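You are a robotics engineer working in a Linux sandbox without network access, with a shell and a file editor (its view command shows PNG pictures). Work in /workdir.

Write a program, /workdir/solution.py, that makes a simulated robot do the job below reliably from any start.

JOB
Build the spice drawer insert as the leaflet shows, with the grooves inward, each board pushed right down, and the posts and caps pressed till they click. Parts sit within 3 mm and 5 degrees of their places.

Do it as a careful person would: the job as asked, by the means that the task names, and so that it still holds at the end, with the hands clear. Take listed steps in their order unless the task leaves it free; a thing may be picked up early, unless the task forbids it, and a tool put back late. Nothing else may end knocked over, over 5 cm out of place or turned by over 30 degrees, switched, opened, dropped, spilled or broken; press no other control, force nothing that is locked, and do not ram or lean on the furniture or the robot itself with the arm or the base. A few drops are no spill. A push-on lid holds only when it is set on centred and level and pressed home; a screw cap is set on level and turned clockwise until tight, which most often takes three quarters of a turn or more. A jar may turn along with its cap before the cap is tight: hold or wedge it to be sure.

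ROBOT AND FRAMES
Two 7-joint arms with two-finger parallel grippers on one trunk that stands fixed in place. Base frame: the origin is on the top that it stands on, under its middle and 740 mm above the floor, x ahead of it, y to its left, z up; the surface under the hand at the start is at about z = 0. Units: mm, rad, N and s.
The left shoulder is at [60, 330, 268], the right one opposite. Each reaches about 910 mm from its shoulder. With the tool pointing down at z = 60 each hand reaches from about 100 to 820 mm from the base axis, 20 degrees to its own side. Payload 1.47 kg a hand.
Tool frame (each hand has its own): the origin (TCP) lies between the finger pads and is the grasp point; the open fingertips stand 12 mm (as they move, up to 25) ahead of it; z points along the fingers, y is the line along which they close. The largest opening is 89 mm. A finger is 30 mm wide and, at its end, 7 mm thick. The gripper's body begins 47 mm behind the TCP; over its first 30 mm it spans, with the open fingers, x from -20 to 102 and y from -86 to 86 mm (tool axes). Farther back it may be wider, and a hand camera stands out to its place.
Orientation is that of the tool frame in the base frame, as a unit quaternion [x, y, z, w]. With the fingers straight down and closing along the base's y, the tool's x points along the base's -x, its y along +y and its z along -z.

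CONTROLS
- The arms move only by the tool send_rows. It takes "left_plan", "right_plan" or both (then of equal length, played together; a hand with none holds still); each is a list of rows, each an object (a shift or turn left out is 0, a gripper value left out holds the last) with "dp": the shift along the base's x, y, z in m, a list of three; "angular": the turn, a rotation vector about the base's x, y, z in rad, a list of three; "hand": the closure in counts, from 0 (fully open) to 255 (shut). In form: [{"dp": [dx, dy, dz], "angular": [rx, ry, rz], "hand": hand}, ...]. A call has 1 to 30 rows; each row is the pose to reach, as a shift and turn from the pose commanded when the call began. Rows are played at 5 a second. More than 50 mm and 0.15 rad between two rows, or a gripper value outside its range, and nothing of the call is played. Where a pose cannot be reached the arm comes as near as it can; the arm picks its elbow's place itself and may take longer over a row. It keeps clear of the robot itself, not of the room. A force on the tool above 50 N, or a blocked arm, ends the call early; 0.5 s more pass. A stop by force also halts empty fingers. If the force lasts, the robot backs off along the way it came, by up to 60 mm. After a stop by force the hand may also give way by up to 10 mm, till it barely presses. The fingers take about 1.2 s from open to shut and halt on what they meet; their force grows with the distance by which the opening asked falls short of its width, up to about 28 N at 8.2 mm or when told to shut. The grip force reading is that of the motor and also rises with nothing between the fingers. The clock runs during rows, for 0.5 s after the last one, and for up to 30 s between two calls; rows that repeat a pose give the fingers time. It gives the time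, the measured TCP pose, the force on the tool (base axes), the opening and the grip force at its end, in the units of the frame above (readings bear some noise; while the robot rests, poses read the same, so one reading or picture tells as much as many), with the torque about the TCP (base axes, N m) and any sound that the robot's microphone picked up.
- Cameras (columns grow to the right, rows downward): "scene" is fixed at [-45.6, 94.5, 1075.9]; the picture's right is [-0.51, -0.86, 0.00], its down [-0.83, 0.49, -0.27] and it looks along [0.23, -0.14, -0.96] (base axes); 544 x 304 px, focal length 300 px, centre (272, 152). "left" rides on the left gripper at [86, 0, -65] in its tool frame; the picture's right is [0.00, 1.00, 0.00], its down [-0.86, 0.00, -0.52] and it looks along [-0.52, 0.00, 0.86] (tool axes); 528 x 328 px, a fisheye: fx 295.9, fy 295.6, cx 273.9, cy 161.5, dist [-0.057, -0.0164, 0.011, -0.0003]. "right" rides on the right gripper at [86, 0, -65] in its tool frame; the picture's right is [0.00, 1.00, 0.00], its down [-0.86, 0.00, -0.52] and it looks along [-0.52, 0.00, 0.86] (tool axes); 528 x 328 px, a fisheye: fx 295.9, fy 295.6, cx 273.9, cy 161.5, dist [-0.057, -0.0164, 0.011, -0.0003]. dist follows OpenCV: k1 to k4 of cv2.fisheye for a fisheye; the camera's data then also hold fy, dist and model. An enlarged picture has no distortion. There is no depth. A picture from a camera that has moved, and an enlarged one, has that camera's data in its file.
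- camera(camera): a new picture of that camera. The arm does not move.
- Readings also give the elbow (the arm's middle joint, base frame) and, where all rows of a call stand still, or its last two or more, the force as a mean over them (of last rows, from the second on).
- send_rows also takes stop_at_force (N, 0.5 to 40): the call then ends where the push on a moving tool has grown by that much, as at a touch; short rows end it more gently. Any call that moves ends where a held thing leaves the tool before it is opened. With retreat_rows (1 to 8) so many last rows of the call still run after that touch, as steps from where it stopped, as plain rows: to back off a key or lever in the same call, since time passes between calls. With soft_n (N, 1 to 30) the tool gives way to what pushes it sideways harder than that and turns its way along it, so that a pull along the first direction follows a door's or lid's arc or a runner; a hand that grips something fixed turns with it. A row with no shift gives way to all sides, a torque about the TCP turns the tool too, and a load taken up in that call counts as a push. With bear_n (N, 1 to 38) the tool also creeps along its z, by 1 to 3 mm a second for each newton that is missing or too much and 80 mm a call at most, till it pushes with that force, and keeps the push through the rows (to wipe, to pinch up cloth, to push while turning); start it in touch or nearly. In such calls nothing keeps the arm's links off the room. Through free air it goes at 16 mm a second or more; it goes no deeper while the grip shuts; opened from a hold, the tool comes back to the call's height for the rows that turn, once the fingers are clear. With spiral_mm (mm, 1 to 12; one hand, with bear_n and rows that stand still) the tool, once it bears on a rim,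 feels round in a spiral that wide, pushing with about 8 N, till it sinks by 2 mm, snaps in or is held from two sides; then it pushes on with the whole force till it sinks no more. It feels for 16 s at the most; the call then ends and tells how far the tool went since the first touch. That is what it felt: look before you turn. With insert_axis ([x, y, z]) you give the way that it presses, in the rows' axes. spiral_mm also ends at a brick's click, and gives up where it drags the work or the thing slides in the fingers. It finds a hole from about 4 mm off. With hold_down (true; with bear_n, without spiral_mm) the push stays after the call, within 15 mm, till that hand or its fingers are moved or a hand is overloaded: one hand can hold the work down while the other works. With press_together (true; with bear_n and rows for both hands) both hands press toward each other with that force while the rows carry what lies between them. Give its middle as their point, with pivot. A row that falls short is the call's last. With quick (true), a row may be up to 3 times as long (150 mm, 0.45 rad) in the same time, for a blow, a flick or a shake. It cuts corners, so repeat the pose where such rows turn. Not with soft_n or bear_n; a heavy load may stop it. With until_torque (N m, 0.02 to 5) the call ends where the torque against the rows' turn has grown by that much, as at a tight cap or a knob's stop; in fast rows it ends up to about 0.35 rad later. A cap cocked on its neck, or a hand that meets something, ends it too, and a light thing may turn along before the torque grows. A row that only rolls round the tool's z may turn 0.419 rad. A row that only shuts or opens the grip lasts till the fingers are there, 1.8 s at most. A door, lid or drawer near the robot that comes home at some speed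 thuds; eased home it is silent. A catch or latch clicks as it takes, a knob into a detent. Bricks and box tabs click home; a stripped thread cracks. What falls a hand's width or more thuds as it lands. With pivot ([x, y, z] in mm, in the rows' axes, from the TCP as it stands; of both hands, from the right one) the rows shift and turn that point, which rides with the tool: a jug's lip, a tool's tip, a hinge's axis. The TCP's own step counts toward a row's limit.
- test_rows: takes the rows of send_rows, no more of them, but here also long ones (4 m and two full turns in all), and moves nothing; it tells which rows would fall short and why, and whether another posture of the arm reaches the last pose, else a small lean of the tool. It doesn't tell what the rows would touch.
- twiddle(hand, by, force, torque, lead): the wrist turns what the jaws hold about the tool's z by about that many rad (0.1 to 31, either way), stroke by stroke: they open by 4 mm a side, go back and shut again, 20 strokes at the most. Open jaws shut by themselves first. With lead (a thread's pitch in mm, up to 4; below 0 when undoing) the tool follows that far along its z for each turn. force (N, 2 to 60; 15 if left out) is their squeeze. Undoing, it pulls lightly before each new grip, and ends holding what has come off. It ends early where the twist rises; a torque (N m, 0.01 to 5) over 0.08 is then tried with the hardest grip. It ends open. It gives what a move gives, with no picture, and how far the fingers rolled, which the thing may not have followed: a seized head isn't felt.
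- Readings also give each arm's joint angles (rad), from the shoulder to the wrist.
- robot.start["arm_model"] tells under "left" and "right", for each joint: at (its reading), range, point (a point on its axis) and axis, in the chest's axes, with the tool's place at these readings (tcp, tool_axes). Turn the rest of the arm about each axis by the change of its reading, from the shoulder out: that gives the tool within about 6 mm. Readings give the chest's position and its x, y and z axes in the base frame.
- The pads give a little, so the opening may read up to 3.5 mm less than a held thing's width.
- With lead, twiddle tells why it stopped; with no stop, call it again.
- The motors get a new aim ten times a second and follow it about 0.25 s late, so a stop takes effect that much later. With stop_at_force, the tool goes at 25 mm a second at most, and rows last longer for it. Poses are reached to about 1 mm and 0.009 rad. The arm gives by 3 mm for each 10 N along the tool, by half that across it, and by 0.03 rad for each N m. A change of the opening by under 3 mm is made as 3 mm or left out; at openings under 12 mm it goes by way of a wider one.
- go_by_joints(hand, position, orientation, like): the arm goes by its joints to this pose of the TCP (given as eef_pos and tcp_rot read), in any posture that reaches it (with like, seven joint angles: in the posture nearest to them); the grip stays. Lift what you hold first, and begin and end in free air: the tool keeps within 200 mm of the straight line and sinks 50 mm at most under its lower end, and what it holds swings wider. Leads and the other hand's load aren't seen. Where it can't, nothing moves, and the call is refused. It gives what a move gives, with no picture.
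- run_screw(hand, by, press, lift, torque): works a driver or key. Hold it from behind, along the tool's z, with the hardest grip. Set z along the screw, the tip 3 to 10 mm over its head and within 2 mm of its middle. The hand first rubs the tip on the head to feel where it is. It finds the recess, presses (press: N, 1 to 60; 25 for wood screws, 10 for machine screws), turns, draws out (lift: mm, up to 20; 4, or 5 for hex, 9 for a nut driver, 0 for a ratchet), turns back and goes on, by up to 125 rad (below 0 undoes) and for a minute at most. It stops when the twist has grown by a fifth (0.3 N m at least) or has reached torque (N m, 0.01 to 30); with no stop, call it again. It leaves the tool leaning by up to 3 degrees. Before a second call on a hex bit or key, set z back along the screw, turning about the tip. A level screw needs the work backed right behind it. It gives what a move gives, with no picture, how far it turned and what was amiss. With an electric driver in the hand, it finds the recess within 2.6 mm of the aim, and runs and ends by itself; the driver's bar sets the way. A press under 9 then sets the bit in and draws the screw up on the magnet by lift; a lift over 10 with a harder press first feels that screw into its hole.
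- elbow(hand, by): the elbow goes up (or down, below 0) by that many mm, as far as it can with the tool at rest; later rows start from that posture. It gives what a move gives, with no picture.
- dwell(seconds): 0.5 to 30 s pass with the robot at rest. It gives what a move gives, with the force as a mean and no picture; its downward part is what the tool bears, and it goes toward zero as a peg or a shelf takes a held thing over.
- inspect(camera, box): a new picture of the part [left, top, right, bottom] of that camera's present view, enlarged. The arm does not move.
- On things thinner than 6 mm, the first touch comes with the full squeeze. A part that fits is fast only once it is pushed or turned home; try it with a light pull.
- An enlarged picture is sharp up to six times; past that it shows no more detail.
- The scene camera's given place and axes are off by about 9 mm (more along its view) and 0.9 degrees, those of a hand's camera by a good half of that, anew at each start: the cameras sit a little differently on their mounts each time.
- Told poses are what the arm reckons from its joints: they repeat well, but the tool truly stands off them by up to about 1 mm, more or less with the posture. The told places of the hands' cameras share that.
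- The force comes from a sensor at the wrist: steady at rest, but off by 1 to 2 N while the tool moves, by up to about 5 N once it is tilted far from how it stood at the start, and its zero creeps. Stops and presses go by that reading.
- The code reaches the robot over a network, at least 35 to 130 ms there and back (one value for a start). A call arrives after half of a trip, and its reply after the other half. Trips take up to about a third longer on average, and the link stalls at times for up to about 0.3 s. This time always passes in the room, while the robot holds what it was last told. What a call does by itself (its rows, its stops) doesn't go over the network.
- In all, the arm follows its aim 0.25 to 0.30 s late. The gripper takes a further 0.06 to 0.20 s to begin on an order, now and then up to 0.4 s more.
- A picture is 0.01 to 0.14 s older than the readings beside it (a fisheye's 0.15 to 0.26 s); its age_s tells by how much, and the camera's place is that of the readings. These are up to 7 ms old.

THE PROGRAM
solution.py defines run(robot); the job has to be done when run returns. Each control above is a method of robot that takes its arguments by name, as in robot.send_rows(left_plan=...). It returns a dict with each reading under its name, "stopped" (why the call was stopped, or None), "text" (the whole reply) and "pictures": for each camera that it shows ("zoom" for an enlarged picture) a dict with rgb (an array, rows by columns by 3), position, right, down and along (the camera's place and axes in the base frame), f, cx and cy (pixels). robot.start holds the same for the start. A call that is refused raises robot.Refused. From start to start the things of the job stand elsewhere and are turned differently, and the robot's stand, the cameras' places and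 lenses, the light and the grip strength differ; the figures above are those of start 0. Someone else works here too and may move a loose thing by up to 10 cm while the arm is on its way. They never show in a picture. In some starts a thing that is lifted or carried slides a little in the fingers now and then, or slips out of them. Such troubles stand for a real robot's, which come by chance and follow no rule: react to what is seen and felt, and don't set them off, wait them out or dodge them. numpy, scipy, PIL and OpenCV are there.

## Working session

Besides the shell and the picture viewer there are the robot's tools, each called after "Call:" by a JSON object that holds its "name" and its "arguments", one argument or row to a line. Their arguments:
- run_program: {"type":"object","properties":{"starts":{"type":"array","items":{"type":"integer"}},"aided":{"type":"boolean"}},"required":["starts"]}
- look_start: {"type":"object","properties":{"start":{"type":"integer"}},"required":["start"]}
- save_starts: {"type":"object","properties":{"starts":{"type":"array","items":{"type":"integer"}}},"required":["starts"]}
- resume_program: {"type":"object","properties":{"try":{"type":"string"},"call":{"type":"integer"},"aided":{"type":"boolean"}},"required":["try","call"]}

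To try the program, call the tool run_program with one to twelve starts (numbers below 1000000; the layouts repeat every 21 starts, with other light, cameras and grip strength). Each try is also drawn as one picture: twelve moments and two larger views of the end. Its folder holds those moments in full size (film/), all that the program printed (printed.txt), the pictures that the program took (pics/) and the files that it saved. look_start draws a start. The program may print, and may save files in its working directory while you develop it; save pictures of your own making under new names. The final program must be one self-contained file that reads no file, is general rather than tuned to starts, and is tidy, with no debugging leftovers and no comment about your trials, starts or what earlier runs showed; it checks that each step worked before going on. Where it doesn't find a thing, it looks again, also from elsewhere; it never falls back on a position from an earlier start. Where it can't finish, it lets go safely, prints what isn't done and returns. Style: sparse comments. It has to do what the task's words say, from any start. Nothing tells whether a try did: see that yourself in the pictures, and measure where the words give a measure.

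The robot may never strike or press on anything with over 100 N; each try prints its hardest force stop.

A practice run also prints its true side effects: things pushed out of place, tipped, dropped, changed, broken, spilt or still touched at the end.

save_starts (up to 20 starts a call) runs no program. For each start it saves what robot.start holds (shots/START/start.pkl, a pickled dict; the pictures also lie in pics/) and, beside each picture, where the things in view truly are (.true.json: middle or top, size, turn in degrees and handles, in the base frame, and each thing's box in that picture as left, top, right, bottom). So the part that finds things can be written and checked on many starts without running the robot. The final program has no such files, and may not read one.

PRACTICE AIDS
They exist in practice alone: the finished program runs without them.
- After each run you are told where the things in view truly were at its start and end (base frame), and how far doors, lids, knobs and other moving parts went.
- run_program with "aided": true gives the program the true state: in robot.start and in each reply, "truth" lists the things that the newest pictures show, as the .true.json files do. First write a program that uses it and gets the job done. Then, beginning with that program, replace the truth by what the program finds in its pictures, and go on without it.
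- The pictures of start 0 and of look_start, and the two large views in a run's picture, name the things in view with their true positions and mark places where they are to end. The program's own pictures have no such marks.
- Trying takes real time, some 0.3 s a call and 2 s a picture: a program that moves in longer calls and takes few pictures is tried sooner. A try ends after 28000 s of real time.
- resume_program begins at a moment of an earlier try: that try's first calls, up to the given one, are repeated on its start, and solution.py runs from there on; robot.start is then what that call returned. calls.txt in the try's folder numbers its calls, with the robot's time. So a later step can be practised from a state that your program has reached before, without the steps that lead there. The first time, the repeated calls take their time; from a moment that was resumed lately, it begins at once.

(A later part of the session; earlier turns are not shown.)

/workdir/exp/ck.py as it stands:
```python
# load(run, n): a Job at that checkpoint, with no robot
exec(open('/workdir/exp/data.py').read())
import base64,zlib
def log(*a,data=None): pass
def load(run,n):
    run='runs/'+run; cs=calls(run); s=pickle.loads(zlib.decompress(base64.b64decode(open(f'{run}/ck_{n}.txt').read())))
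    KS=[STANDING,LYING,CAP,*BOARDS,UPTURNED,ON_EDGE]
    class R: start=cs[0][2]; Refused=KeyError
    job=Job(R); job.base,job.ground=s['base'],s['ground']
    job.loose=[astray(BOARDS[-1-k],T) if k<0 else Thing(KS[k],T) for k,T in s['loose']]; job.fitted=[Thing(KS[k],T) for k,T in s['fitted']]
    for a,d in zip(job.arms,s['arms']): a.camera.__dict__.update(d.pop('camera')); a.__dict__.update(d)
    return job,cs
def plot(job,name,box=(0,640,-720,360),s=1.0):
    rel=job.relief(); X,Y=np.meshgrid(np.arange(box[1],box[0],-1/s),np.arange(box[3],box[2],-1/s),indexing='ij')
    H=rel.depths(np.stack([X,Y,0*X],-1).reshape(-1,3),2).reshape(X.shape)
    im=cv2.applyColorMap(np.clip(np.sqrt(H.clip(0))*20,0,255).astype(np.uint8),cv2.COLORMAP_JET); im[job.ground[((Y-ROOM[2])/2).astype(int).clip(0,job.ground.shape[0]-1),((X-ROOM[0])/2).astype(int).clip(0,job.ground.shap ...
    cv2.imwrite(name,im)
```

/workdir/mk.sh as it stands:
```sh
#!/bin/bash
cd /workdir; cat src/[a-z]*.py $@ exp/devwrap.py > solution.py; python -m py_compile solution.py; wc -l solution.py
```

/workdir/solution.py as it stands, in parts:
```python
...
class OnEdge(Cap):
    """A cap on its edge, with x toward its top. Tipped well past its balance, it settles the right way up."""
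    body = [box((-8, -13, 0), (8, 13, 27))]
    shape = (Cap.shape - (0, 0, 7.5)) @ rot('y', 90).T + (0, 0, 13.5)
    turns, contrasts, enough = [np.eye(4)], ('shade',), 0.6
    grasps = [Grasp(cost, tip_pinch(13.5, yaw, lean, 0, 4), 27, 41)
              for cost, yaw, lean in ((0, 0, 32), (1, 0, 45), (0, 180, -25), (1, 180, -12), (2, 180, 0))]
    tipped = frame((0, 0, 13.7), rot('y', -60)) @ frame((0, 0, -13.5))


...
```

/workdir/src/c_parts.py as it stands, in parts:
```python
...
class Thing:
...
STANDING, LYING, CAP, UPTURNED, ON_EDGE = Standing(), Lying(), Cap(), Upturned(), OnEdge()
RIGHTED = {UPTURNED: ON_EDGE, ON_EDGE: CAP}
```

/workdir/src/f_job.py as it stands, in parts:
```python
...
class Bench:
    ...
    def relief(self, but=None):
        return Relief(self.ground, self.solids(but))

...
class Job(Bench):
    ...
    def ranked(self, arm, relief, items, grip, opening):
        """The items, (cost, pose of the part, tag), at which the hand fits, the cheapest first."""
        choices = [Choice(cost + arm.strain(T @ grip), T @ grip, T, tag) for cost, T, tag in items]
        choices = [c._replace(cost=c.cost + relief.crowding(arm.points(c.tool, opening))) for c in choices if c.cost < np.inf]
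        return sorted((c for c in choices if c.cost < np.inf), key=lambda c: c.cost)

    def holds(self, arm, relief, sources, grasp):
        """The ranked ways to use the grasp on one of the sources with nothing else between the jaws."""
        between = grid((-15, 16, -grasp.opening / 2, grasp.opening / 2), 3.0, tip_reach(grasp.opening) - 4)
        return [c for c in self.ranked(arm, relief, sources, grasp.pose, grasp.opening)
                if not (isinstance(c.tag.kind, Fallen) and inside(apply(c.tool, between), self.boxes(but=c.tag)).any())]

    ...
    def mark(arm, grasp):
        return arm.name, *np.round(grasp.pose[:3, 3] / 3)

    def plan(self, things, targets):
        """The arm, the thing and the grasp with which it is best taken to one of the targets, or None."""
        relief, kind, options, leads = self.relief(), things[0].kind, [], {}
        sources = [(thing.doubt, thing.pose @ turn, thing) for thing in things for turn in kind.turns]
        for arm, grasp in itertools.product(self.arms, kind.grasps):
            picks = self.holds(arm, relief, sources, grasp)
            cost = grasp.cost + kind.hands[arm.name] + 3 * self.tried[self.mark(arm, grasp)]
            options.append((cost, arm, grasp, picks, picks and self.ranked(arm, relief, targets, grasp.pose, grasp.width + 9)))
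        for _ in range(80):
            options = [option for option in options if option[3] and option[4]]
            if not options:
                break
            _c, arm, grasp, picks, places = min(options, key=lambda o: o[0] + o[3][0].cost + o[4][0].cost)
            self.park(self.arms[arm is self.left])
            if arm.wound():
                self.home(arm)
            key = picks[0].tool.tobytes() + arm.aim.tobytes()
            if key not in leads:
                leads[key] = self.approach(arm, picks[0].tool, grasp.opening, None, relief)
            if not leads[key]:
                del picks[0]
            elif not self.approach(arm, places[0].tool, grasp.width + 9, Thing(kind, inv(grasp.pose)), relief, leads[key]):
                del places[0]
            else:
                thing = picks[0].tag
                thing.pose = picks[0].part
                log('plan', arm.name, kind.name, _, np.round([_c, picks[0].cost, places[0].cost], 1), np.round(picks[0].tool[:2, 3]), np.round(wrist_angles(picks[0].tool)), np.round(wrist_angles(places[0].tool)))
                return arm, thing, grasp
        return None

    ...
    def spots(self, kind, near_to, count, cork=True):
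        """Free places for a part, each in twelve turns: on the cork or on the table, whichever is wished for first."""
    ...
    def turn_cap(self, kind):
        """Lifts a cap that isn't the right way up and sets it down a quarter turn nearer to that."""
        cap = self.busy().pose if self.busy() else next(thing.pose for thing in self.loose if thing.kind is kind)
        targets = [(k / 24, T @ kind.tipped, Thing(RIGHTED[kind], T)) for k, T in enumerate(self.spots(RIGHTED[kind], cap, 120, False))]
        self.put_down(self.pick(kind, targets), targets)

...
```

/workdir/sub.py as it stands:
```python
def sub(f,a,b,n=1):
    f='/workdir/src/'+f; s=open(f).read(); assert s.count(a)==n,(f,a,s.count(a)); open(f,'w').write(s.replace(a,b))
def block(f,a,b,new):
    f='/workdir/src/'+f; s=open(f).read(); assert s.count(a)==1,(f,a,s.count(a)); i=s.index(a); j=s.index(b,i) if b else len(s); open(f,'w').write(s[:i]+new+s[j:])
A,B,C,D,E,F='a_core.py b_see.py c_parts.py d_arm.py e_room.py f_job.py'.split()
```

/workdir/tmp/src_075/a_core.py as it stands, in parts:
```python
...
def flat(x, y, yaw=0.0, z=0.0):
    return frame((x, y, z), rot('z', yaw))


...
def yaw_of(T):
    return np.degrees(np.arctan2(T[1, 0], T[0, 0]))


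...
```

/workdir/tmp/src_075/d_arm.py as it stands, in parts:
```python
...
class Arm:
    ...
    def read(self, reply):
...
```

View /workdir/tmp/m86.png

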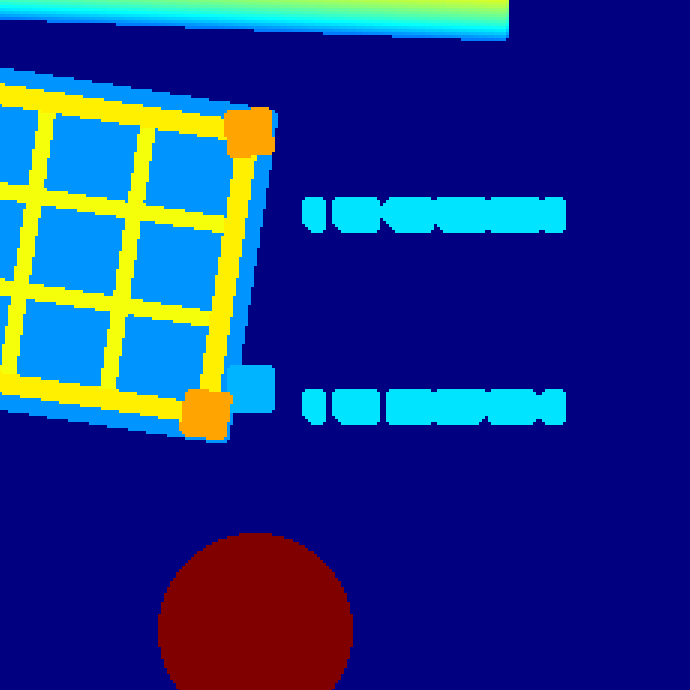

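```bash
cd /workdir && cp -r src tmp/src_077 && cat > tmp/ed69.py <<'EOF'
from sub import *
sub(F,"3 * self.tried[self.mark(arm, grasp)]","3 * self.tried[self.mark(arm, grasp)] ** 2")
sub(F,'''sets it down a quarter turn nearer to that."""''','''sets it down a quarter turn nearer to that, or else as it is in the open."""''')
sub(F,'''enumerate(self.spots(RIGHTED[kind], cap, 120, False))]
''','''enumerate(self.spots(RIGHTED[kind], cap, 360, False))]
        targets += [(25, T, Thing(kind, T)) for T in self.spots(kind, flat(380, -600), 48, False)]
''')
EOF
python tmp/ed69.py; ls runs/077_start90 runs/077_start91 | grep ck_1 | tr '\n' ' '
cat > tmp/q90.py <<'EOF'
exec(open('/workdir/exp/ck.py').read())
import re
for run,poses in (('077_start90',[flat(197,-445,-77),flat(196,-442,103)]),('077_start91',[flat(217,-293,30),flat(217,-293,-150)])):
    n=max(int(re.findall(r'ck_(\d+)',f)[0]) for f in glob.glob(f'runs/{run}/ck_*'))
    job,cs=load(run,n)
    for T in poses:
        kind=ON_EDGE; th=Thing(kind,T); job.loose=[th]; rel=job.relief(); t0=time.time()
        tg=[(k/24,Q@kind.tipped,None) for k,Q in enumerate(job.spots(CAP,T,360,False))]
        fb=[(25,Q,None) for Q in job.spots(kind,flat(380,-600),48,False)]
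        for arm in job.arms:
            out=[]
            for g in kind.grasps:
                p=job.holds(arm,rel,[(0,T,th)],g)
                if p:
                    a=job.ranked(arm,rel,tg,g.pose,g.width+9); b=job.ranked(arm,rel,fb,g.pose,g.width+9)
                    out.append((g.cost,round(p[0].cost,1),len(a),a and round(a[0].cost,1),len(b),b and round(b[0].cost,1)))
            print(run,round(yaw_of(T)),arm.name,out,round(time.time()-t0,1))
EOF
python tmp/q90.py
```

```text
ck_1022.txt ck_1069.txt ck_1115.txt ck_1166.txt ck_1199.txt ck_1212.txt ck_1264.txt ck_1286.txt ck_131.txt ck_1332.txt ck_1399.txt ck_1421.txt ck_1468.txt ck_1519.txt ck_1556.txt ck_1565.txt ck_1612.txt ck_1652.txt ck_1661.txt ck_1696.txt ck_1737.txt ck_1749.txt ck_1795.txt ck_1873.txt ck_1033.txt ck_1070.txt ck_1123.txt ck_1167.txt ck_1241.txt ck_1301.txt ck_1344.txt ck_1357.txt ck_1417.txt ck_1484.txt ck_1496.txt ck_1539.txt ck_158.txt ck_1602.txt 077_start90 -77 left [] 0.1
077_start90 -77 right [(0, np.float64(5.1), 231, np.float64(0.2), 32, np.float64(25.0)), (0, np.float64(3.0), 204, np.float64(0.8), 41, np.float64(25.0)), (1, np.float64(5.0), 0, [], 46, np.float64(25.0)), (2, np.float64(12.0), 0, [], 46, np.float64(25.0))] 0.5
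077_start90 103 left [] 0.1
077_start90 103 right [(2, np.float64(14.3), 0, [], 46, np.float64(25.0))] 0.2
077_start91 30 left [(2, np.float64(4.7), 0, [], 0, [])] 0.2
077_start91 30 right [(2, np.float64(14.6), 0, [], 46, np.float64(25.0))] 0.3
077_start91 -150 left [] 0.1
077_start91 -150 right [] 0.1
```

```bash
cd /workdir && cat > tmp/ed70.py <<'EOF'
from sub import *
sub(F,"for T in self.spots(kind, flat(380, -600), 48, False)]","for y in (-600, 250) for T in self.spots(kind, flat(380, y), 48, False)]")
sub(F,"self.spots(RIGHTED[kind], cap, 360, False)","self.spots(RIGHTED[kind], cap, 240, False)")
sub(C,"(1, 180, -12), (2, 180, 0))]","(1, 180, -12), (2, 180, 0), (2, 0, 0), (2, 0, 15))]")
EOF
python tmp/ed70.py; sed -i 's/fb=\[(25,Q,None) for Q in job.spots(kind,flat(380,-600),48,False)\]/fb=[(25,Q,None) for y in (-600,250) for Q in job.spots(kind,flat(380,y),48,False)]/' tmp/q90.py; python tmp/q90.py | sed 's/np.float64//g'; ./mk.sh && timeout 250 python -u exp/smoke.py runs/024_start9 82 2>&1 | tail -1; cat fin.py; python fin.py && wc solution.py
```

```text
077_start90 -77 left [] 0.1
077_start90 -77 right [(0, (5.1), 231, (0.2), 57, (25.0)), (0, (3.0), 204, (0.8), 67, (25.0)), (1, (5.0), 0, [], 81, (25.0)), (2, (12.0), 0, [], 90, (25.0)), (2, (14.0), 0, [], 90, (25.0)), (2, (5.6), 0, [], 80, (25.0))] 0.9
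077_start90 103 left [(2, (6.8), 0, [], 46, (25.0))] 0.1
077_start90 103 right [(2, (14.3), 0, [], 90, (25.0)), (2, (12.4), 0, [], 90, (25.0))] 0.4
077_start91 30 left [(2, (4.7), 0, [], 46, (25.0))] 0.2
077_start91 30 right [(2, (14.6), 0, [], 90, (25.0))] 0.3
077_start91 -150 left [(2, (4.7), 0, [], 46, (25.0))] 0.2
077_start91 -150 right [(2, (14.6), 0, [], 90, (25.0))] 0.3
2344 solution.py
ok 17 701 calls 10 s
# builds the final solution.py from src/ without the log lines
import ast,glob,re,sys
src=''.join(open(f).read() for f in sorted(glob.glob('/workdir/src/[a-z]*.py')))
lines=src.split('\n'); drop=set()
def is_log(n): return isinstance(n,ast.Expr) and isinstance(n.value,ast.Call) and getattr(n.value.func,'id','')=='log'
for node in ast.walk(ast.parse(src)):
    for field in ('body','orelse','finalbody'):
        body=getattr(node,field,None)
        if not isinstance(body,list): continue
        for n in body:
            if is_log(n): drop|=set(range(n.lineno-1,n.end_lineno))
        if body and all(map(is_log,body)):
            assert field=='orelse' and lines[body[0].lineno-2].strip()=='else:',body[0].lineno
            drop.add(body[0].lineno-2)
out='\n'.join(l for k,l in enumerate(lines) if k not in drop)
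out=out.replace('_c, arm, grasp, picks','_, arm, grasp, picks').rstrip('\n')+'\n'
assert not re.search(r'(?<![.\w])log\(|_state|\b_c\b|truth',out)
compile(out,'solution.py','exec')
open(sys.argv[1] if sys.argv[1:] else '/workdir/solution.py','w').write(out); print(out.count('\n'),'lines')
2229 lines
  2229  14767 110673 solution.py
```

```bash
cd /workdir && sed -n 1,60p solution.py; grep -n "log\b\|log(" solution.py | head; grep -n "#" solution.py | grep -v -- "-----" | head; awk 'length>150' solution.py | wc -l; python -m pyflakes solution.py 2>&1 | head
```

```text
"""Builds the spice drawer insert: posts, sides, dividers and caps, in the leaflet's order."""
import collections
import contextlib
import copy
import functools
import itertools

import cv2
import numpy as np
from scipy.ndimage import gaussian_filter1d
from scipy.spatial.transform import Rotation

DOWN = np.diag([-1.0, 1.0, -1.0])
LENS = np.array([[0.0, -0.8561, -0.5168, 86.2], [1.0, 0.0, 0.0, 0.0],
                 [0.0, -0.5168, 0.8561, -64.6], [0.0, 0.0, 0.0, 1.0]])
MOUNT_PRIOR = (0.5, 0.5, 0.5, 0.25, 0.25, 0.25)
TIP = 25.3
TABLE = (-104, 684, -774, 410)
COLUMN = (60, 330)


class Trouble(Exception):
    """A step did not go as planned."""


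class Short(Trouble):
    """An arm could not follow its path."""


class Lost(Trouble):
    """A part is not where it was last seen."""


class Stuck(Lost):
    """No part of a kind can be taken."""


# ---------------------------------------------------------------- geometry

def rot(axis, deg):
    return Rotation.from_euler(axis, deg, degrees=True).as_matrix()


def frame(p=(0, 0, 0), R=None):
    T = np.eye(4)
    T[:3, 3] = p
    if R is not None:
        T[:3, :3] = R
    return T


def flat(x, y, yaw=0.0, z=0.0):
    return frame((x, y, z), rot('z', yaw))


def inv(T):
    return frame(-T[:3, :3].T @ T[:3, 3], T[:3, :3].T)


def apply(T, P):
303:        c = np.log(self.sample(cv2.blur(self.rgb, (3, 3)), self.px(P))[self.shows(P)] + 2)
312:            r, g, b = np.log(cv2.GaussianBlur(rel, (0, 0), 0.7 if self.dist is not None else 1.5)).transpose(2, 0, 1)
809:        self.tones = np.log(view['colour'] + 0.04) @ np.array([[0.3, 0.5, 0.2], [1.5, -1.5, 0], [0, 1.5, -1.5]]).T
0
python3.13: No module named pyflakes
```

Call:
{"name": "run_program", "arguments": {
  "starts": [94,95,96,97,99,100,101,102,103,105,106,113]
}}

```text
start 94: the program ran to its end; ended at 1781 s after 1528 calls; force stops 0; side effects: none; picture: runs/078_start94/film.png
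truly, at the start (base frame, mm): insert base middle [282.0, -166.0, 6.0], turned -93.0 degrees; long side middle [310.0, 55.0, 28.0], turned 0.0 degrees; short side middle [275.0, -380.0, 28.0], turned 0.0 degrees; long divider middle [310.0, 125.0, 25.0], turned 0.0 degrees; long side middle [310.0, 20.0, 28.0], turned 0.0 degrees; short side middle [275.0, -415.0, 28.0], turned -180.0 degrees; long divider middle [310.0, 90.0, 25.0], turned 0.0 degrees; short divider middle [275.0, -450.0, 25.0], turned 0.0 degrees; short divider middle [275.0, -485.0, 25.0], turned 0.0 degrees; short divider middle [275.0, -520.0, 25.0], turned 0.0 degrees; corner post middle [124.0, 203.0, 11.0], turned -170.0 degrees; post cap middle [66.0, -607.0, 8.0], turned 87.0 degrees; corner post middle [260.0, 190.0, 39.0], turned -90.0 degrees; post cap middle [266.0, -575.0, 8.0], turned 89.0 degrees; corner post middle [321.0, 245.0, 11.0], turned 180.0 degrees; post cap middle [425.0, -461.0, 8.0], turned -80.0 degrees
truly, at the end (base frame, mm): insert base middle [306.0, -173.0, 6.0], turned -93.0 degrees; long side middle [402.0, -178.0, 40.0], turned -93.0 degrees; short side middle [313.0, -38.0, 40.0], turned -3.0 degrees; long divider middle [337.0, -175.0, 37.0], turned 87.0 degrees; long side middle [211.0, -168.0, 40.0], turned 87.0 degrees; short side middle [299.0, -308.0, 40.0], turned 177.0 degrees; long divider middle [274.0, -171.0, 37.0], turned 87.0 degrees; short divider middle [301.0, -241.0, 37.0], turned -3.0 degrees; short divider middle [306.0, -173.0, 37.0], turned -3.0 degrees; short divider middle [309.0, -105.0, 37.0], turned -3.0 degrees; corner post middle [409.0, -44.0, 39.0], turned 177.0 degrees; post cap middle [219.0, -33.0, 76.0], turned -97.0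 degrees; corner post middle [219.0, -33.0, 39.0], turned -93.0 degrees; post cap middle [393.0, -313.0, 76.0], turned 175.0 degrees; corner post middle [204.0, -302.0, 39.0], turned 87.0 degrees; post cap middle [204.0, -302.0, 76.0], turned -65.0 degrees
setback: there is no clear way
setback: there is no clear way
setback: a post slipped out of the fingers
setback: a post slipped out of the fingers
setback: a post slipped out of the fingers
setback: a board did not enter its grooves
setback: a long side stuck on its way down
the insert is built

start 95: the program ran to its end; ended at 1343 s after 1112 calls; force stops 0; side effects: none; picture: runs/078_start95/film.png
truly, at the start (base frame, mm): insert base middle [330.0, -167.0, 6.0], turned -90.0 degrees; long side middle [310.0, 55.0, 28.0], turned 0.0 degrees; short side middle [275.0, -380.0, 28.0], turned 0.0 degrees; long divider middle [310.0, 125.0, 25.0], turned 0.0 degrees; long side middle [310.0, 20.0, 28.0], turned 0.0 degrees; short side middle [275.0, -415.0, 28.0], turned -180.0 degrees; long divider middle [310.0, 90.0, 25.0], turned 0.0 degrees; short divider middle [275.0, -450.0, 25.0], turned 0.0 degrees; short divider middle [275.0, -485.0, 25.0], turned 0.0 degrees; short divider middle [275.0, -520.0, 25.0], turned 0.0 degrees; corner post middle [182.0, 328.0, 11.0], turned 103.0 degrees; post cap middle [-6.0, -559.0, 8.0], turned -139.0 degrees; corner post middle [260.0, 190.0, 39.0], turned -90.0 degrees; post cap middle [153.0, -578.0, 8.0], turned 47.0 degrees; corner post middle [347.0, 292.0, 11.0], turned 158.0 degrees; post cap middle [327.0, -600.0, 8.0], turned -4.0 degrees
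truly, at the end (base frame, mm): insert base middle [328.0, -166.0, 6.0], turned -90.0 degrees; long side middle [424.0, -166.0, 40.0], turned -90.0 degrees; short side middle [328.0, -31.0, 40.0], turned 0.0 degrees; long divider middle [360.0, -166.0, 37.0], turned 90.0 degrees; long side middle [233.0, -167.0, 40.0], turned 90.0 degrees; short side middle [328.0, -302.0, 40.0], turned -180.0 degrees; long divider middle [296.0, -167.0, 37.0], turned 90.0 degrees; short divider middle [327.0, -234.0, 37.0], turned 0.0 degrees; short divider middle [328.0, -167.0, 37.0], turned 0.0 degrees; short divider middle [327.0, -99.0, 37.0], turned 0.0 degrees; corner post middle [423.0, -301.0, 39.0], turned -180.0 degrees; post cap middle [423.0, -31.0, 76.0], turned -91.0 degrees; corner post middle [233.0, -31.0, 39.0], turned -90.0 degrees; post cap middle [233.0, -31.0, 76.0], turned 166.0 degrees; corner post middle [233.0, -301.0, 39.0], turned 90.0 degrees; post cap middle [233.0, -301.0, 76.0], turned -99.0 degrees
setback: there is no clear way
setback: a cap slipped out of the fingers
setback: a cap lies another way up
the insert is built

start 96: the program ran to its end; ended at 1158 s after 1012 calls; force stops 0; side effects: none; picture: runs/078_start96/film.png
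truly, at the start (base frame, mm): insert base middle [292.0, -177.0, 6.0], turned -104.0 degrees; long side middle [360.0, 55.0, 28.0], turned 0.0 degrees; short side middle [325.0, -380.0, 28.0], turned 0.0 degrees; long divider middle [360.0, 125.0, 25.0], turned 0.0 degrees; long side middle [360.0, 20.0, 28.0], turned 0.0 degrees; short side middle [325.0, -415.0, 28.0], turned -180.0 degrees; long divider middle [360.0, 90.0, 25.0], turned 0.0 degrees; short divider middle [325.0, -450.0, 25.0], turned 0.0 degrees; short divider middle [325.0, -485.0, 25.0], turned 0.0 degrees; short divider middle [325.0, -520.0, 25.0], turned 0.0 degrees; corner post middle [175.0, 250.0, 11.0], turned 27.0 degrees; post cap middle [253.0, -636.0, 8.0], turned -73.0 degrees; corner post middle [310.0, 190.0, 39.0], turned -90.0 degrees; post cap middle [413.0, -680.0, 8.0], turned 82.0 degrees; corner post middle [299.0, 291.0, 11.0], turned -71.0 degrees; post cap middle [515.0, -584.0, 8.0], turned 178.0 degrees
truly, at the end (base frame, mm): insert base middle [333.0, -189.0, 6.0], turned -103.0 degrees; long side middle [426.0, -210.0, 40.0], turned -103.0 degrees; short side middle [364.0, -57.0, 40.0], turned -13.0 degrees; long divider middle [364.0, -195.0, 37.0], turned 77.0 degrees; long side middle [241.0, -166.0, 40.0], turned 77.0 degrees; short side middle [302.0, -320.0, 40.0], turned 167.0 degrees; long divider middle [302.0, -180.0, 37.0], turned 77.0 degrees; short divider middle [317.0, -253.0, 37.0], turned -13.0 degrees; short divider middle [333.0, -188.0, 37.0], turned -13.0 degrees; short divider middle [348.0, -122.0, 37.0], turned -13.0 degrees; corner post middle [457.0, -79.0, 39.0], turned 77.0 degrees; post cap middle [210.0, -298.0, 76.0], turned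 -72.0 degrees; corner post middle [272.0, -36.0, 39.0], turned -103.0 degrees; post cap middle [457.0, -79.0, 76.0], turned 94.0 degrees; corner post middle [395.0, -342.0, 39.0], turned 77.0 degrees; post cap middle [395.0, -342.0, 76.0], turned 162.0 degrees
the insert is built

start 97: the program ran to its end; ended at 1068 s after 897 calls; force stops 0; side effects: none; picture: runs/078_start97/film.png
truly, at the start (base frame, mm): insert base middle [311.0, -182.0, 6.0], turned -91.0 degrees; long side middle [310.0, 55.0, 28.0], turned 0.0 degrees; short side middle [275.0, -380.0, 28.0], turned 0.0 degrees; long divider middle [310.0, 125.0, 25.0], turned 0.0 degrees; long side middle [310.0, 20.0, 28.0], turned 0.0 degrees; short side middle [275.0, -415.0, 28.0], turned -180.0 degrees; long divider middle [310.0, 90.0, 25.0], turned 0.0 degrees; short divider middle [275.0, -450.0, 25.0], turned 0.0 degrees; short divider middle [275.0, -485.0, 25.0], turned 0.0 degrees; short divider middle [275.0, -520.0, 25.0], turned 0.0 degrees; corner post middle [55.0, 190.0, 11.0], turned 9.0 degrees; post cap middle [109.0, -570.0, 8.0], turned 132.0 degrees; corner post middle [260.0, 190.0, 39.0], turned -90.0 degrees; post cap middle [181.0, -594.0, 8.0], turned -95.0 degrees; corner post middle [270.0, 303.0, 11.0], turned -177.0 degrees; post cap middle [457.0, -594.0, 8.0], turned -77.0 degrees
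truly, at the end (base frame, mm): insert base middle [313.0, -182.0, 6.0], turned -91.0 degrees; long side middle [408.0, -184.0, 40.0], turned -91.0 degrees; short side middle [316.0, -47.0, 40.0], turned -1.0 degrees; long divider middle [345.0, -183.0, 37.0], turned 89.0 degrees; long side middle [217.0, -181.0, 40.0], turned 89.0 degrees; short side middle [310.0, -318.0, 40.0], turned 179.0 degrees; long divider middle [281.0, -182.0, 37.0], turned 89.0 degrees; short divider middle [311.0, -250.0, 37.0], turned -1.0 degrees; short divider middle [313.0, -183.0, 37.0], turned -1.0 degrees; short divider middle [315.0, -114.0, 37.0], turned -1.0 degrees; corner post middle [405.0, -319.0, 39.0], turned 89.0 degrees; post cap middle [410.0, -49.0, 76.0], turned -92.0 degrees; corner post middle [220.0, -46.0, 39.0], turned -91.0 degrees; post cap middle [220.0, -46.0, 76.0], turned 82.0 degrees; corner post middle [215.0, -316.0, 39.0], turned 89.0 degrees; post cap middle [215.0, -316.0, 76.0], turned -63.0 degrees
the insert is built

start 99: the program ran to its end; ended at 1301 s after 1116 calls; force stops 0; side effects: none; picture: runs/078_start99/film.png
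truly, at the start (base frame, mm): insert base middle [244.0, -191.0, 6.0], turned -94.0 degrees; long side middle [310.0, 55.0, 28.0], turned 0.0 degrees; short side middle [275.0, -380.0, 28.0], turned 0.0 degrees; long divider middle [310.0, 125.0, 25.0], turned 0.0 degrees; long side middle [310.0, 20.0, 28.0], turned 0.0 degrees; short side middle [275.0, -415.0, 28.0], turned -180.0 degrees; long divider middle [310.0, 90.0, 25.0], turned 0.0 degrees; short divider middle [275.0, -450.0, 25.0], turned 0.0 degrees; short divider middle [275.0, -485.0, 25.0], turned 0.0 degrees; short divider middle [275.0, -520.0, 25.0], turned 0.0 degrees; corner post middle [119.0, 126.0, 11.0], turned 31.0 degrees; post cap middle [139.0, -464.0, 8.0], turned 74.0 degrees; corner post middle [78.0, 230.0, 11.0], turned -48.0 degrees; post cap middle [222.0, -695.0, 8.0], turned 154.0 degrees; corner post middle [305.0, 270.0, 11.0], turned 155.0 degrees; post cap middle [301.0, -651.0, 8.0], turned 103.0 degrees
truly, at the end (base frame, mm): insert base middle [291.0, -196.0, 6.0], turned -93.0 degrees; long side middle [386.0, -200.0, 40.0], turned -93.0 degrees; short side middle [298.0, -61.0, 40.0], turned -3.0 degrees; long divider middle [322.0, -197.0, 37.0], turned 87.0 degrees; long side middle [195.0, -189.0, 40.0], turned 87.0 degrees; short side middle [283.0, -331.0, 40.0], turned 177.0 degrees; long divider middle [258.0, -193.0, 37.0], turned 87.0 degrees; short divider middle [287.0, -263.0, 37.0], turned -3.0 degrees; short divider middle [291.0, -195.0, 37.0], turned -3.0 degrees; short divider middle [293.0, -127.0, 37.0], turned -3.0 degrees; corner post middle [377.0, -336.0, 39.0], turned 177.0 degrees; post cap middle [188.0, -325.0, 76.0], turned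 162.0 degrees; corner post middle [393.0, -67.0, 39.0], turned -94.0 degrees; post cap middle [393.0, -67.0, 76.0], turned -119.0 degrees; corner post middle [188.0, -325.0, 39.0], turned 86.0 degrees; post cap middle [204.0, -56.0, 76.0], turned -155.0 degrees
setback: a post is not where it was
setback: a cap found no seat
the insert is built

start 100: the program ran to its end; ended at 1133 s after 956 calls; force stops 0; side effects: none; picture: runs/078_start100/film.png
truly, at the start (base frame, mm): insert base middle [292.0, -201.0, 6.0], turned -4.0 degrees; long side middle [310.0, 55.0, 28.0], turned 0.0 degrees; short side middle [275.0, -380.0, 28.0], turned 0.0 degrees; long divider middle [310.0, 125.0, 25.0], turned 0.0 degrees; long side middle [310.0, 20.0, 28.0], turned 0.0 degrees; short side middle [275.0, -415.0, 28.0], turned -180.0 degrees; long divider middle [310.0, 90.0, 25.0], turned 0.0 degrees; short divider middle [275.0, -450.0, 25.0], turned 0.0 degrees; short divider middle [275.0, -485.0, 25.0], turned 0.0 degrees; short divider middle [275.0, -520.0, 25.0], turned 0.0 degrees; corner post middle [67.0, 184.0, 11.0], turned -57.0 degrees; post cap middle [117.0, -628.0, 8.0], turned -162.0 degrees; corner post middle [345.0, 335.0, 11.0], turned -111.0 degrees; post cap middle [205.0, -592.0, 8.0], turned -76.0 degrees; corner post middle [395.0, 243.0, 11.0], turned 160.0 degrees; post cap middle [193.0, -641.0, 8.0], turned 64.0 degrees
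truly, at the end (base frame, mm): insert base middle [298.0, -156.0, 6.0], turned -4.0 degrees; long side middle [291.0, -251.0, 40.0], turned 176.0 degrees; short side middle [163.0, -146.0, 40.0], turned 85.0 degrees; long divider middle [300.0, -124.0, 37.0], turned -5.0 degrees; long side middle [305.0, -61.0, 40.0], turned -4.0 degrees; short side middle [433.0, -167.0, 40.0], turned -94.0 degrees; long divider middle [296.0, -188.0, 37.0], turned -4.0 degrees; short divider middle [366.0, -162.0, 37.0], turned 86.0 degrees; short divider middle [298.0, -156.0, 37.0], turned 86.0 degrees; short divider middle [231.0, -151.0, 37.0], turned 86.0 degrees; corner post middle [171.0, -50.0, 39.0], turned 176.0 degrees; post cap middle [425.0, -261.0, 76.0], turned -78.0 degrees; corner post middle [440.0, -72.0, 39.0], turned 176.0 degrees; post cap middle [171.0, -50.0, 76.0], turned 99.0 degrees; corner post middle [425.0, -261.0, 39.0], turned 176.0 degrees; post cap middle [440.0, -72.0, 76.0], turned -118.0 degrees
the insert is built

start 101: the program ran to its end; ended at 1409 s after 1179 calls; force stops 0; side effects: none; picture: runs/078_start101/film.png
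truly, at the start (base frame, mm): insert base middle [292.0, -188.0, 6.0], turned -85.0 degrees; long side middle [310.0, 55.0, 28.0], turned 0.0 degrees; short side middle [275.0, -380.0, 28.0], turned 0.0 degrees; long divider middle [310.0, 125.0, 25.0], turned 0.0 degrees; long side middle [310.0, 20.0, 28.0], turned 0.0 degrees; short side middle [275.0, -415.0, 28.0], turned -180.0 degrees; long divider middle [310.0, 90.0, 25.0], turned 0.0 degrees; short divider middle [275.0, -450.0, 25.0], turned 0.0 degrees; short divider middle [275.0, -485.0, 25.0], turned 0.0 degrees; short divider middle [275.0, -520.0, 25.0], turned 0.0 degrees; corner post middle [58.0, 165.0, 11.0], turned -157.0 degrees; post cap middle [150.0, -649.0, 8.0], turned 23.0 degrees; corner post middle [232.0, 273.0, 11.0], turned -83.0 degrees; post cap middle [264.0, -633.0, 8.0], turned 107.0 degrees; corner post middle [318.0, 252.0, 11.0], turned -171.0 degrees; post cap middle [250.0, -718.0, 8.0], turned -112.0 degrees
truly, at the end (base frame, mm): insert base middle [293.0, -193.0, 6.0], turned -85.0 degrees; long side middle [387.0, -184.0, 40.0], turned -85.0 degrees; short side middle [280.0, -58.0, 40.0], turned 5.0 degrees; long divider middle [324.0, -189.0, 37.0], turned 95.0 degrees; long side middle [198.0, -201.0, 40.0], turned 95.0 degrees; short side middle [305.0, -327.0, 40.0], turned -175.0 degrees; long divider middle [261.0, -195.0, 37.0], turned 95.0 degrees; short divider middle [299.0, -260.0, 37.0], turned 5.0 degrees; short divider middle [292.0, -193.0, 37.0], turned 5.0 degrees; short divider middle [286.0, -125.0, 37.0], turned 5.0 degrees; corner post middle [376.0, -50.0, 39.0], turned 5.0 degrees; post cap middle [186.0, -66.0, 76.0], turned 131.0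 degrees; corner post middle [399.0, -319.0, 39.0], turned 95.0 degrees; post cap middle [210.0, -335.0, 76.0], turned 111.0 degrees; corner post middle [210.0, -335.0, 39.0], turned 95.0 degrees; post cap middle [376.0, -50.0, 76.0], turned -164.0 degrees
setback: a post slipped out of the fingers
setback: stopped in row 12 (left hand): the arm was blocked (arm near the robot's body); the commanded pose is now the measured one
setback: a post slipped out of the fingers
setback: a post is not where it was
the insert is built

start 102: the program ran to its end; ended at 1127 s after 946 calls; force stops 0; side effects: none; picture: runs/078_start102/film.png
truly, at the start (base frame, mm): insert base middle [291.0, -187.0, 6.0], turned -102.0 degrees; long side middle [310.0, 55.0, 28.0], turned 0.0 degrees; short side middle [275.0, -380.0, 28.0], turned 0.0 degrees; long divider middle [310.0, 125.0, 25.0], turned 0.0 degrees; long side middle [310.0, 20.0, 28.0], turned 0.0 degrees; short side middle [275.0, -415.0, 28.0], turned -180.0 degrees; long divider middle [310.0, 90.0, 25.0], turned 0.0 degrees; short divider middle [275.0, -450.0, 25.0], turned 0.0 degrees; short divider middle [275.0, -485.0, 25.0], turned 0.0 degrees; short divider middle [275.0, -520.0, 25.0], turned 0.0 degrees; corner post middle [205.0, 267.0, 11.0], turned 148.0 degrees; corner post middle [320.0, 283.0, 11.0], turned -79.0 degrees; post cap middle [395.0, -662.0, 8.0], turned 0.0 degrees; corner post middle [502.0, 286.0, 11.0], turned -95.0 degrees; post cap middle [288.0, -559.0, 8.0], turned 171.0 degrees; corner post middle [528.0, 175.0, 11.0], turned -148.0 degrees
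truly, at the end (base frame, mm): insert base middle [327.0, -198.0, 6.0], turned -101.0 degrees; long side middle [421.0, -216.0, 40.0], turned -101.0 degrees; short side middle [353.0, -65.0, 40.0], turned -11.0 degrees; long divider middle [357.0, -204.0, 37.0], turned 79.0 degrees; long side middle [234.0, -179.0, 40.0], turned 79.0 degrees; short side middle [300.0, -331.0, 40.0], turned 169.0 degrees; long divider middle [295.0, -191.0, 37.0], turned 79.0 degrees; short divider middle [313.0, -264.0, 37.0], turned -11.0 degrees; short divider middle [326.0, -198.0, 37.0], turned -12.0 degrees; short divider middle [339.0, -131.0, 37.0], turned -11.0 degrees; corner post middle [393.0, -349.0, 39.0], turned -12.0 degrees; post cap middle [261.0, -47.0, 76.0], turned -129.0 degrees; corner post middle [447.0, -85.0, 39.0], turned 78.0 degrees; post cap middle [393.0, -349.0, 76.0], turned 3.0 degrees; corner post middle [207.0, -312.0, 39.0], turned 79.0 degrees; post cap middle [447.0, -85.0, 76.0], turned -54.0 degrees
the insert is built

start 103: the program ran to its end; ended at 1092 s after 936 calls; force stops 1, the hardest at 50 N; side effects: none; picture: runs/078_start103/film.png
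truly, at the start (base frame, mm): insert base middle [318.0, -178.0, 6.0], turned 164.0 degrees; long side middle [360.0, 55.0, 28.0], turned 0.0 degrees; short side middle [325.0, -380.0, 28.0], turned 0.0 degrees; long divider middle [360.0, 125.0, 25.0], turned 0.0 degrees; long side middle [360.0, 20.0, 28.0], turned 0.0 degrees; short side middle [325.0, -415.0, 28.0], turned -180.0 degrees; long divider middle [360.0, 90.0, 25.0], turned 0.0 degrees; short divider middle [325.0, -450.0, 25.0], turned 0.0 degrees; short divider middle [325.0, -485.0, 25.0], turned 0.0 degrees; short divider middle [325.0, -520.0, 25.0], turned 0.0 degrees; corner post middle [122.0, 209.0, 11.0], turned 164.0 degrees; post cap middle [190.0, -655.0, 8.0], turned -81.0 degrees; corner post middle [310.0, 190.0, 39.0], turned -90.0 degrees; post cap middle [296.0, -654.0, 8.0], turned 163.0 degrees; corner post middle [285.0, 262.0, 11.0], turned 51.0 degrees; post cap middle [474.0, -644.0, 8.0], turned -134.0 degrees
truly, at the end (base frame, mm): insert base middle [318.0, -180.0, 6.0], turned 165.0 degrees; long side middle [292.0, -271.0, 40.0], turned 165.0 degrees; short side middle [187.0, -144.0, 40.0], turned 75.0 degrees; long divider middle [326.0, -149.0, 37.0], turned -15.0 degrees; long side middle [343.0, -88.0, 40.0], turned -15.0 degrees; short side middle [448.0, -216.0, 40.0], turned -105.0 degrees; long divider middle [309.0, -211.0, 37.0], turned -15.0 degrees; short divider middle [318.0, -180.0, 37.0], turned 74.0 degrees; short divider middle [252.0, -162.0, 37.0], turned 74.0 degrees; short divider middle [383.0, -198.0, 37.0], turned 74.0 degrees; post cap middle [423.0, -307.0, 76.0], turned 27.0 degrees; corner post middle [163.0, -235.0, 39.0], turned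 165.0 degrees; post cap middle [473.0, -124.0, 76.0], turned -77.0 degrees; corner post middle [213.0, -52.0, 39.0], turned 74.0 degrees; post cap middle [213.0, -52.0, 76.0], turned -75.0 degrees; corner post middle [423.0, -307.0, 39.0], turned 75.0 degrees
the insert is built

start 105: the program ran to its end; ended at 1215 s after 1069 calls; force stops 0; side effects: none; picture: runs/078_start105/film.png
truly, at the start (base frame, mm): insert base middle [328.0, -197.0, 6.0], turned -93.0 degrees; long side middle [310.0, 55.0, 28.0], turned 0.0 degrees; short side middle [275.0, -380.0, 28.0], turned 0.0 degrees; long divider middle [310.0, 125.0, 25.0], turned 0.0 degrees; long side middle [310.0, 20.0, 28.0], turned 0.0 degrees; short side middle [275.0, -415.0, 28.0], turned -180.0 degrees; long divider middle [310.0, 90.0, 25.0], turned 0.0 degrees; short divider middle [275.0, -450.0, 25.0], turned 0.0 degrees; short divider middle [275.0, -485.0, 25.0], turned 0.0 degrees; short divider middle [275.0, -520.0, 25.0], turned 0.0 degrees; corner post middle [59.0, 183.0, 11.0], turned 180.0 degrees; post cap middle [190.0, -614.0, 8.0], turned 159.0 degrees; corner post middle [190.0, 273.0, 11.0], turned -7.0 degrees; post cap middle [262.0, -566.0, 8.0], turned -88.0 degrees; corner post middle [320.0, 190.0, 39.0], turned -90.0 degrees; post cap middle [316.0, -585.0, 8.0], turned -41.0 degrees
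truly, at the end (base frame, mm): insert base middle [327.0, -198.0, 6.0], turned -93.0 degrees; long side middle [421.0, -203.0, 40.0], turned -93.0 degrees; short side middle [332.0, -63.0, 40.0], turned -3.0 degrees; long divider middle [358.0, -200.0, 37.0], turned 87.0 degrees; long side middle [231.0, -194.0, 40.0], turned 87.0 degrees; short side middle [320.0, -333.0, 40.0], turned 177.0 degrees; long divider middle [294.0, -197.0, 37.0], turned 87.0 degrees; short divider middle [322.0, -266.0, 37.0], turned -3.0 degrees; short divider middle [326.0, -198.0, 37.0], turned -3.0 degrees; short divider middle [329.0, -131.0, 37.0], turned -3.0 degrees; corner post middle [428.0, -68.0, 39.0], turned -2.0 degrees; post cap middle [238.0, -59.0, 76.0], turned -78.0 degrees; corner post middle [415.0, -338.0, 39.0], turned -93.0 degrees; post cap middle [428.0, -68.0, 76.0], turned 91.0 degrees; corner post middle [238.0, -59.0, 39.0], turned -93.0 degrees; post cap middle [415.0, -338.0, 76.0], turned -45.0 degrees
setback: there is no clear way
the insert is built

start 106: the program ran to its end; ended at 1311 s after 1022 calls; force stops 0; side effects: none; picture: runs/078_start106/film.png
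truly, at the start (base frame, mm): insert base middle [375.0, -179.0, 6.0], turned -81.0 degrees; long side middle [360.0, 55.0, 28.0], turned 0.0 degrees; short side middle [325.0, -380.0, 28.0], turned 0.0 degrees; long divider middle [360.0, 125.0, 25.0], turned 0.0 degrees; long side middle [360.0, 20.0, 28.0], turned 0.0 degrees; short side middle [325.0, -415.0, 28.0], turned -180.0 degrees; long divider middle [360.0, 90.0, 25.0], turned 0.0 degrees; short divider middle [325.0, -450.0, 25.0], turned 0.0 degrees; short divider middle [325.0, -485.0, 25.0], turned 0.0 degrees; short divider middle [325.0, -520.0, 25.0], turned 0.0 degrees; corner post middle [200.0, 238.0, 11.0], turned 173.0 degrees; post cap middle [305.0, -577.0, 8.0], turned 36.0 degrees; corner post middle [304.0, 312.0, 11.0], turned 80.0 degrees; post cap middle [227.0, -694.0, 8.0], turned 43.0 degrees; corner post middle [399.0, 252.0, 11.0], turned -155.0 degrees; post cap middle [533.0, -611.0, 8.0], turned -35.0 degrees
truly, at the end (base frame, mm): insert base middle [375.0, -181.0, 6.0], turned -81.0 degrees; long side middle [469.0, -166.0, 40.0], turned -81.0 degrees; short side middle [354.0, -48.0, 40.0], turned 9.0 degrees; long divider middle [406.0, -177.0, 37.0], turned 99.0 degrees; long side middle [281.0, -197.0, 40.0], turned 99.0 degrees; short side middle [396.0, -315.0, 40.0], turned -171.0 degrees; long divider middle [343.0, -187.0, 37.0], turned 99.0 degrees; short divider middle [375.0, -182.0, 37.0], turned 9.0 degrees; short divider middle [365.0, -115.0, 37.0], turned 9.0 degrees; short divider middle [385.0, -249.0, 37.0], turned 9.0 degrees; corner post middle [491.0, -299.0, 39.0], turned 9.0 degrees; post cap middle [491.0, -299.0, 76.0], turned 166.0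 degrees; corner post middle [303.0, -329.0, 39.0], turned 9.0 degrees; post cap middle [448.0, -33.0, 76.0], turned 158.0 degrees; corner post middle [260.0, -63.0, 39.0], turned 99.0 degrees; post cap middle [303.0, -329.0, 76.0], turned -41.0 degrees
setback: the fingers did not close on a cap
the insert is built

start 113: the program ran to its end; ended at 3890 s after 2830 calls; force stops 0; side effects: none; picture: runs/078_start113/film.png
truly, at the start (base frame, mm): insert base middle [250.0, -188.0, 6.0], turned -93.0 degrees; long side middle [310.0, 55.0, 28.0], turned 0.0 degrees; short side middle [275.0, -380.0, 28.0], turned 0.0 degrees; long divider middle [310.0, 125.0, 25.0], turned 0.0 degrees; long side middle [310.0, 20.0, 28.0], turned 0.0 degrees; short side middle [275.0, -415.0, 28.0], turned -180.0 degrees; long divider middle [310.0, 90.0, 25.0], turned 0.0 degrees; short divider middle [275.0, -450.0, 25.0], turned 0.0 degrees; short divider middle [275.0, -485.0, 25.0], turned 0.0 degrees; short divider middle [275.0, -520.0, 25.0], turned 0.0 degrees; corner post middle [200.0, 190.0, 39.0], turned -90.0 degrees; post cap middle [237.0, -642.0, 8.0], turned -116.0 degrees; corner post middle [219.0, 272.0, 11.0], turned -13.0 degrees; post cap middle [361.0, -646.0, 8.0], turned 80.0 degrees; corner post middle [322.0, 245.0, 11.0], turned -6.0 degrees; post cap middle [404.0, -567.0, 8.0], turned -125.0 degrees
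truly, at the end (base frame, mm): insert base middle [285.0, -192.0, 6.0], turned -89.0 degrees; long side middle [380.0, -191.0, 40.0], turned -89.0 degrees; short side middle [284.0, -57.0, 40.0], turned 0.0 degrees; long divider middle [318.0, -192.0, 37.0], turned 91.0 degrees; long side middle [190.0, -194.0, 40.0], turned 91.0 degrees; short side middle [287.0, -328.0, 40.0], turned -179.0 degrees; long divider middle [254.0, -193.0, 37.0], turned 91.0 degrees; short divider middle [335.0, -450.0, 25.0], turned 1.0 degrees; short divider middle [286.0, -192.0, 37.0], turned 1.0 degrees; short divider middle [286.0, -218.0, 78.0], turned 91.0 degrees; corner post middle [189.0, -58.0, 39.0], turned -89.0 degrees; post cap middle [237.0, -642.0, 8.0], turned -116.0 degrees; corner post middle [381.0, -327.0, 39.0], turned -180.0 degrees; post cap middle [361.0, -646.0, 8.0], turned 80.0 degrees; corner post middle [191.0, -328.0, 39.0], turned 91.0 degrees; post cap middle [404.0, -567.0, 8.0], turned -125.0 degrees
setback: a post slipped out of the fingers
setback: a short divider slipped out of the fingers
setback: a board did not enter its grooves
setback: a short divider is not where it was
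setback: stopped in row 1 (right hand): the arm was blocked (arm near the robot's body); the commanded pose is now the measured one
setback: a short divider is not where it was
setback: a short divider is not where it was
setback: a board did not enter its grooves
setback: a board found no groove
setback: a board did not enter its grooves
setback: a board found no groove
setback: no short divider can be taken
setback: no short divider can be taken
setback: the fingers did not close on a short divider
setback: the fingers did not close on a short divider
setback: the fingers did not close on a short divider
gave up: the fingers did not close on a short divider
not fitted: 3 x short divider, 4 x cap
```

```bash
cd /workdir && cp solution.py tmp/final_078.py && cp -r src tmp/src_078 && ls runs/078_start113 runs/078_start113/film | tr '\n' ' '; for s in 94 99 101 103 113; do echo "== $s"; grep -iE "leant|blocked|force" runs/078_start$s/calls.txt | grep -v "as much as" | head -5 | cut -c1-220; done; head -c 600 runs/078_start113/calls.txt
```

```text
runs/078_start113: calls.txt film film.png pics printed.txt solution.py  runs/078_start113/film: 00_0s.png 01_83s.png 02_197s.png 03_384s.png 04_737s.png 05_1013s.png 06_1258s.png 07_1734s.png 08_2395s.png 09_2954s.png 10_3462s.png 11_3890s.png == 94
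== 99
== 101
== 103
== 113
1 1.6 s send_rows
2 2.8 s send_rows
3 5.5 s go_by_joints
4 7.5 s go_by_joints
5 7.6 s test_rows
6 9.6 s send_rows
7 9.7 s test_rows
8 11.7 s send_rows
9 12.8 s dwell
10 12.8 s camera
11 12.9 s test_rows
12 16.3 s send_rows
13 17.4 s dwell
14 17.4 s camera
15 17.5 s test_rows
16 20.3 s send_rows
17 20.4 s test_rows
18 23.0 s send_rows
19 24.0 s dwell
20 24.1 s camera
21 24.2 s test_rows
22 26.6 s send_rows
23 27.6 s dwell
24 27.7 s camera
25 27.8 s test_rows
26 32.1 s send_rows
27 33.2 s dwell
28 33.3 s camera
29 33.4 s test_rows
30 35.4 s send_rows
31 36.4 s dwell
32 36.5 s camera
33 36.6 s te
```

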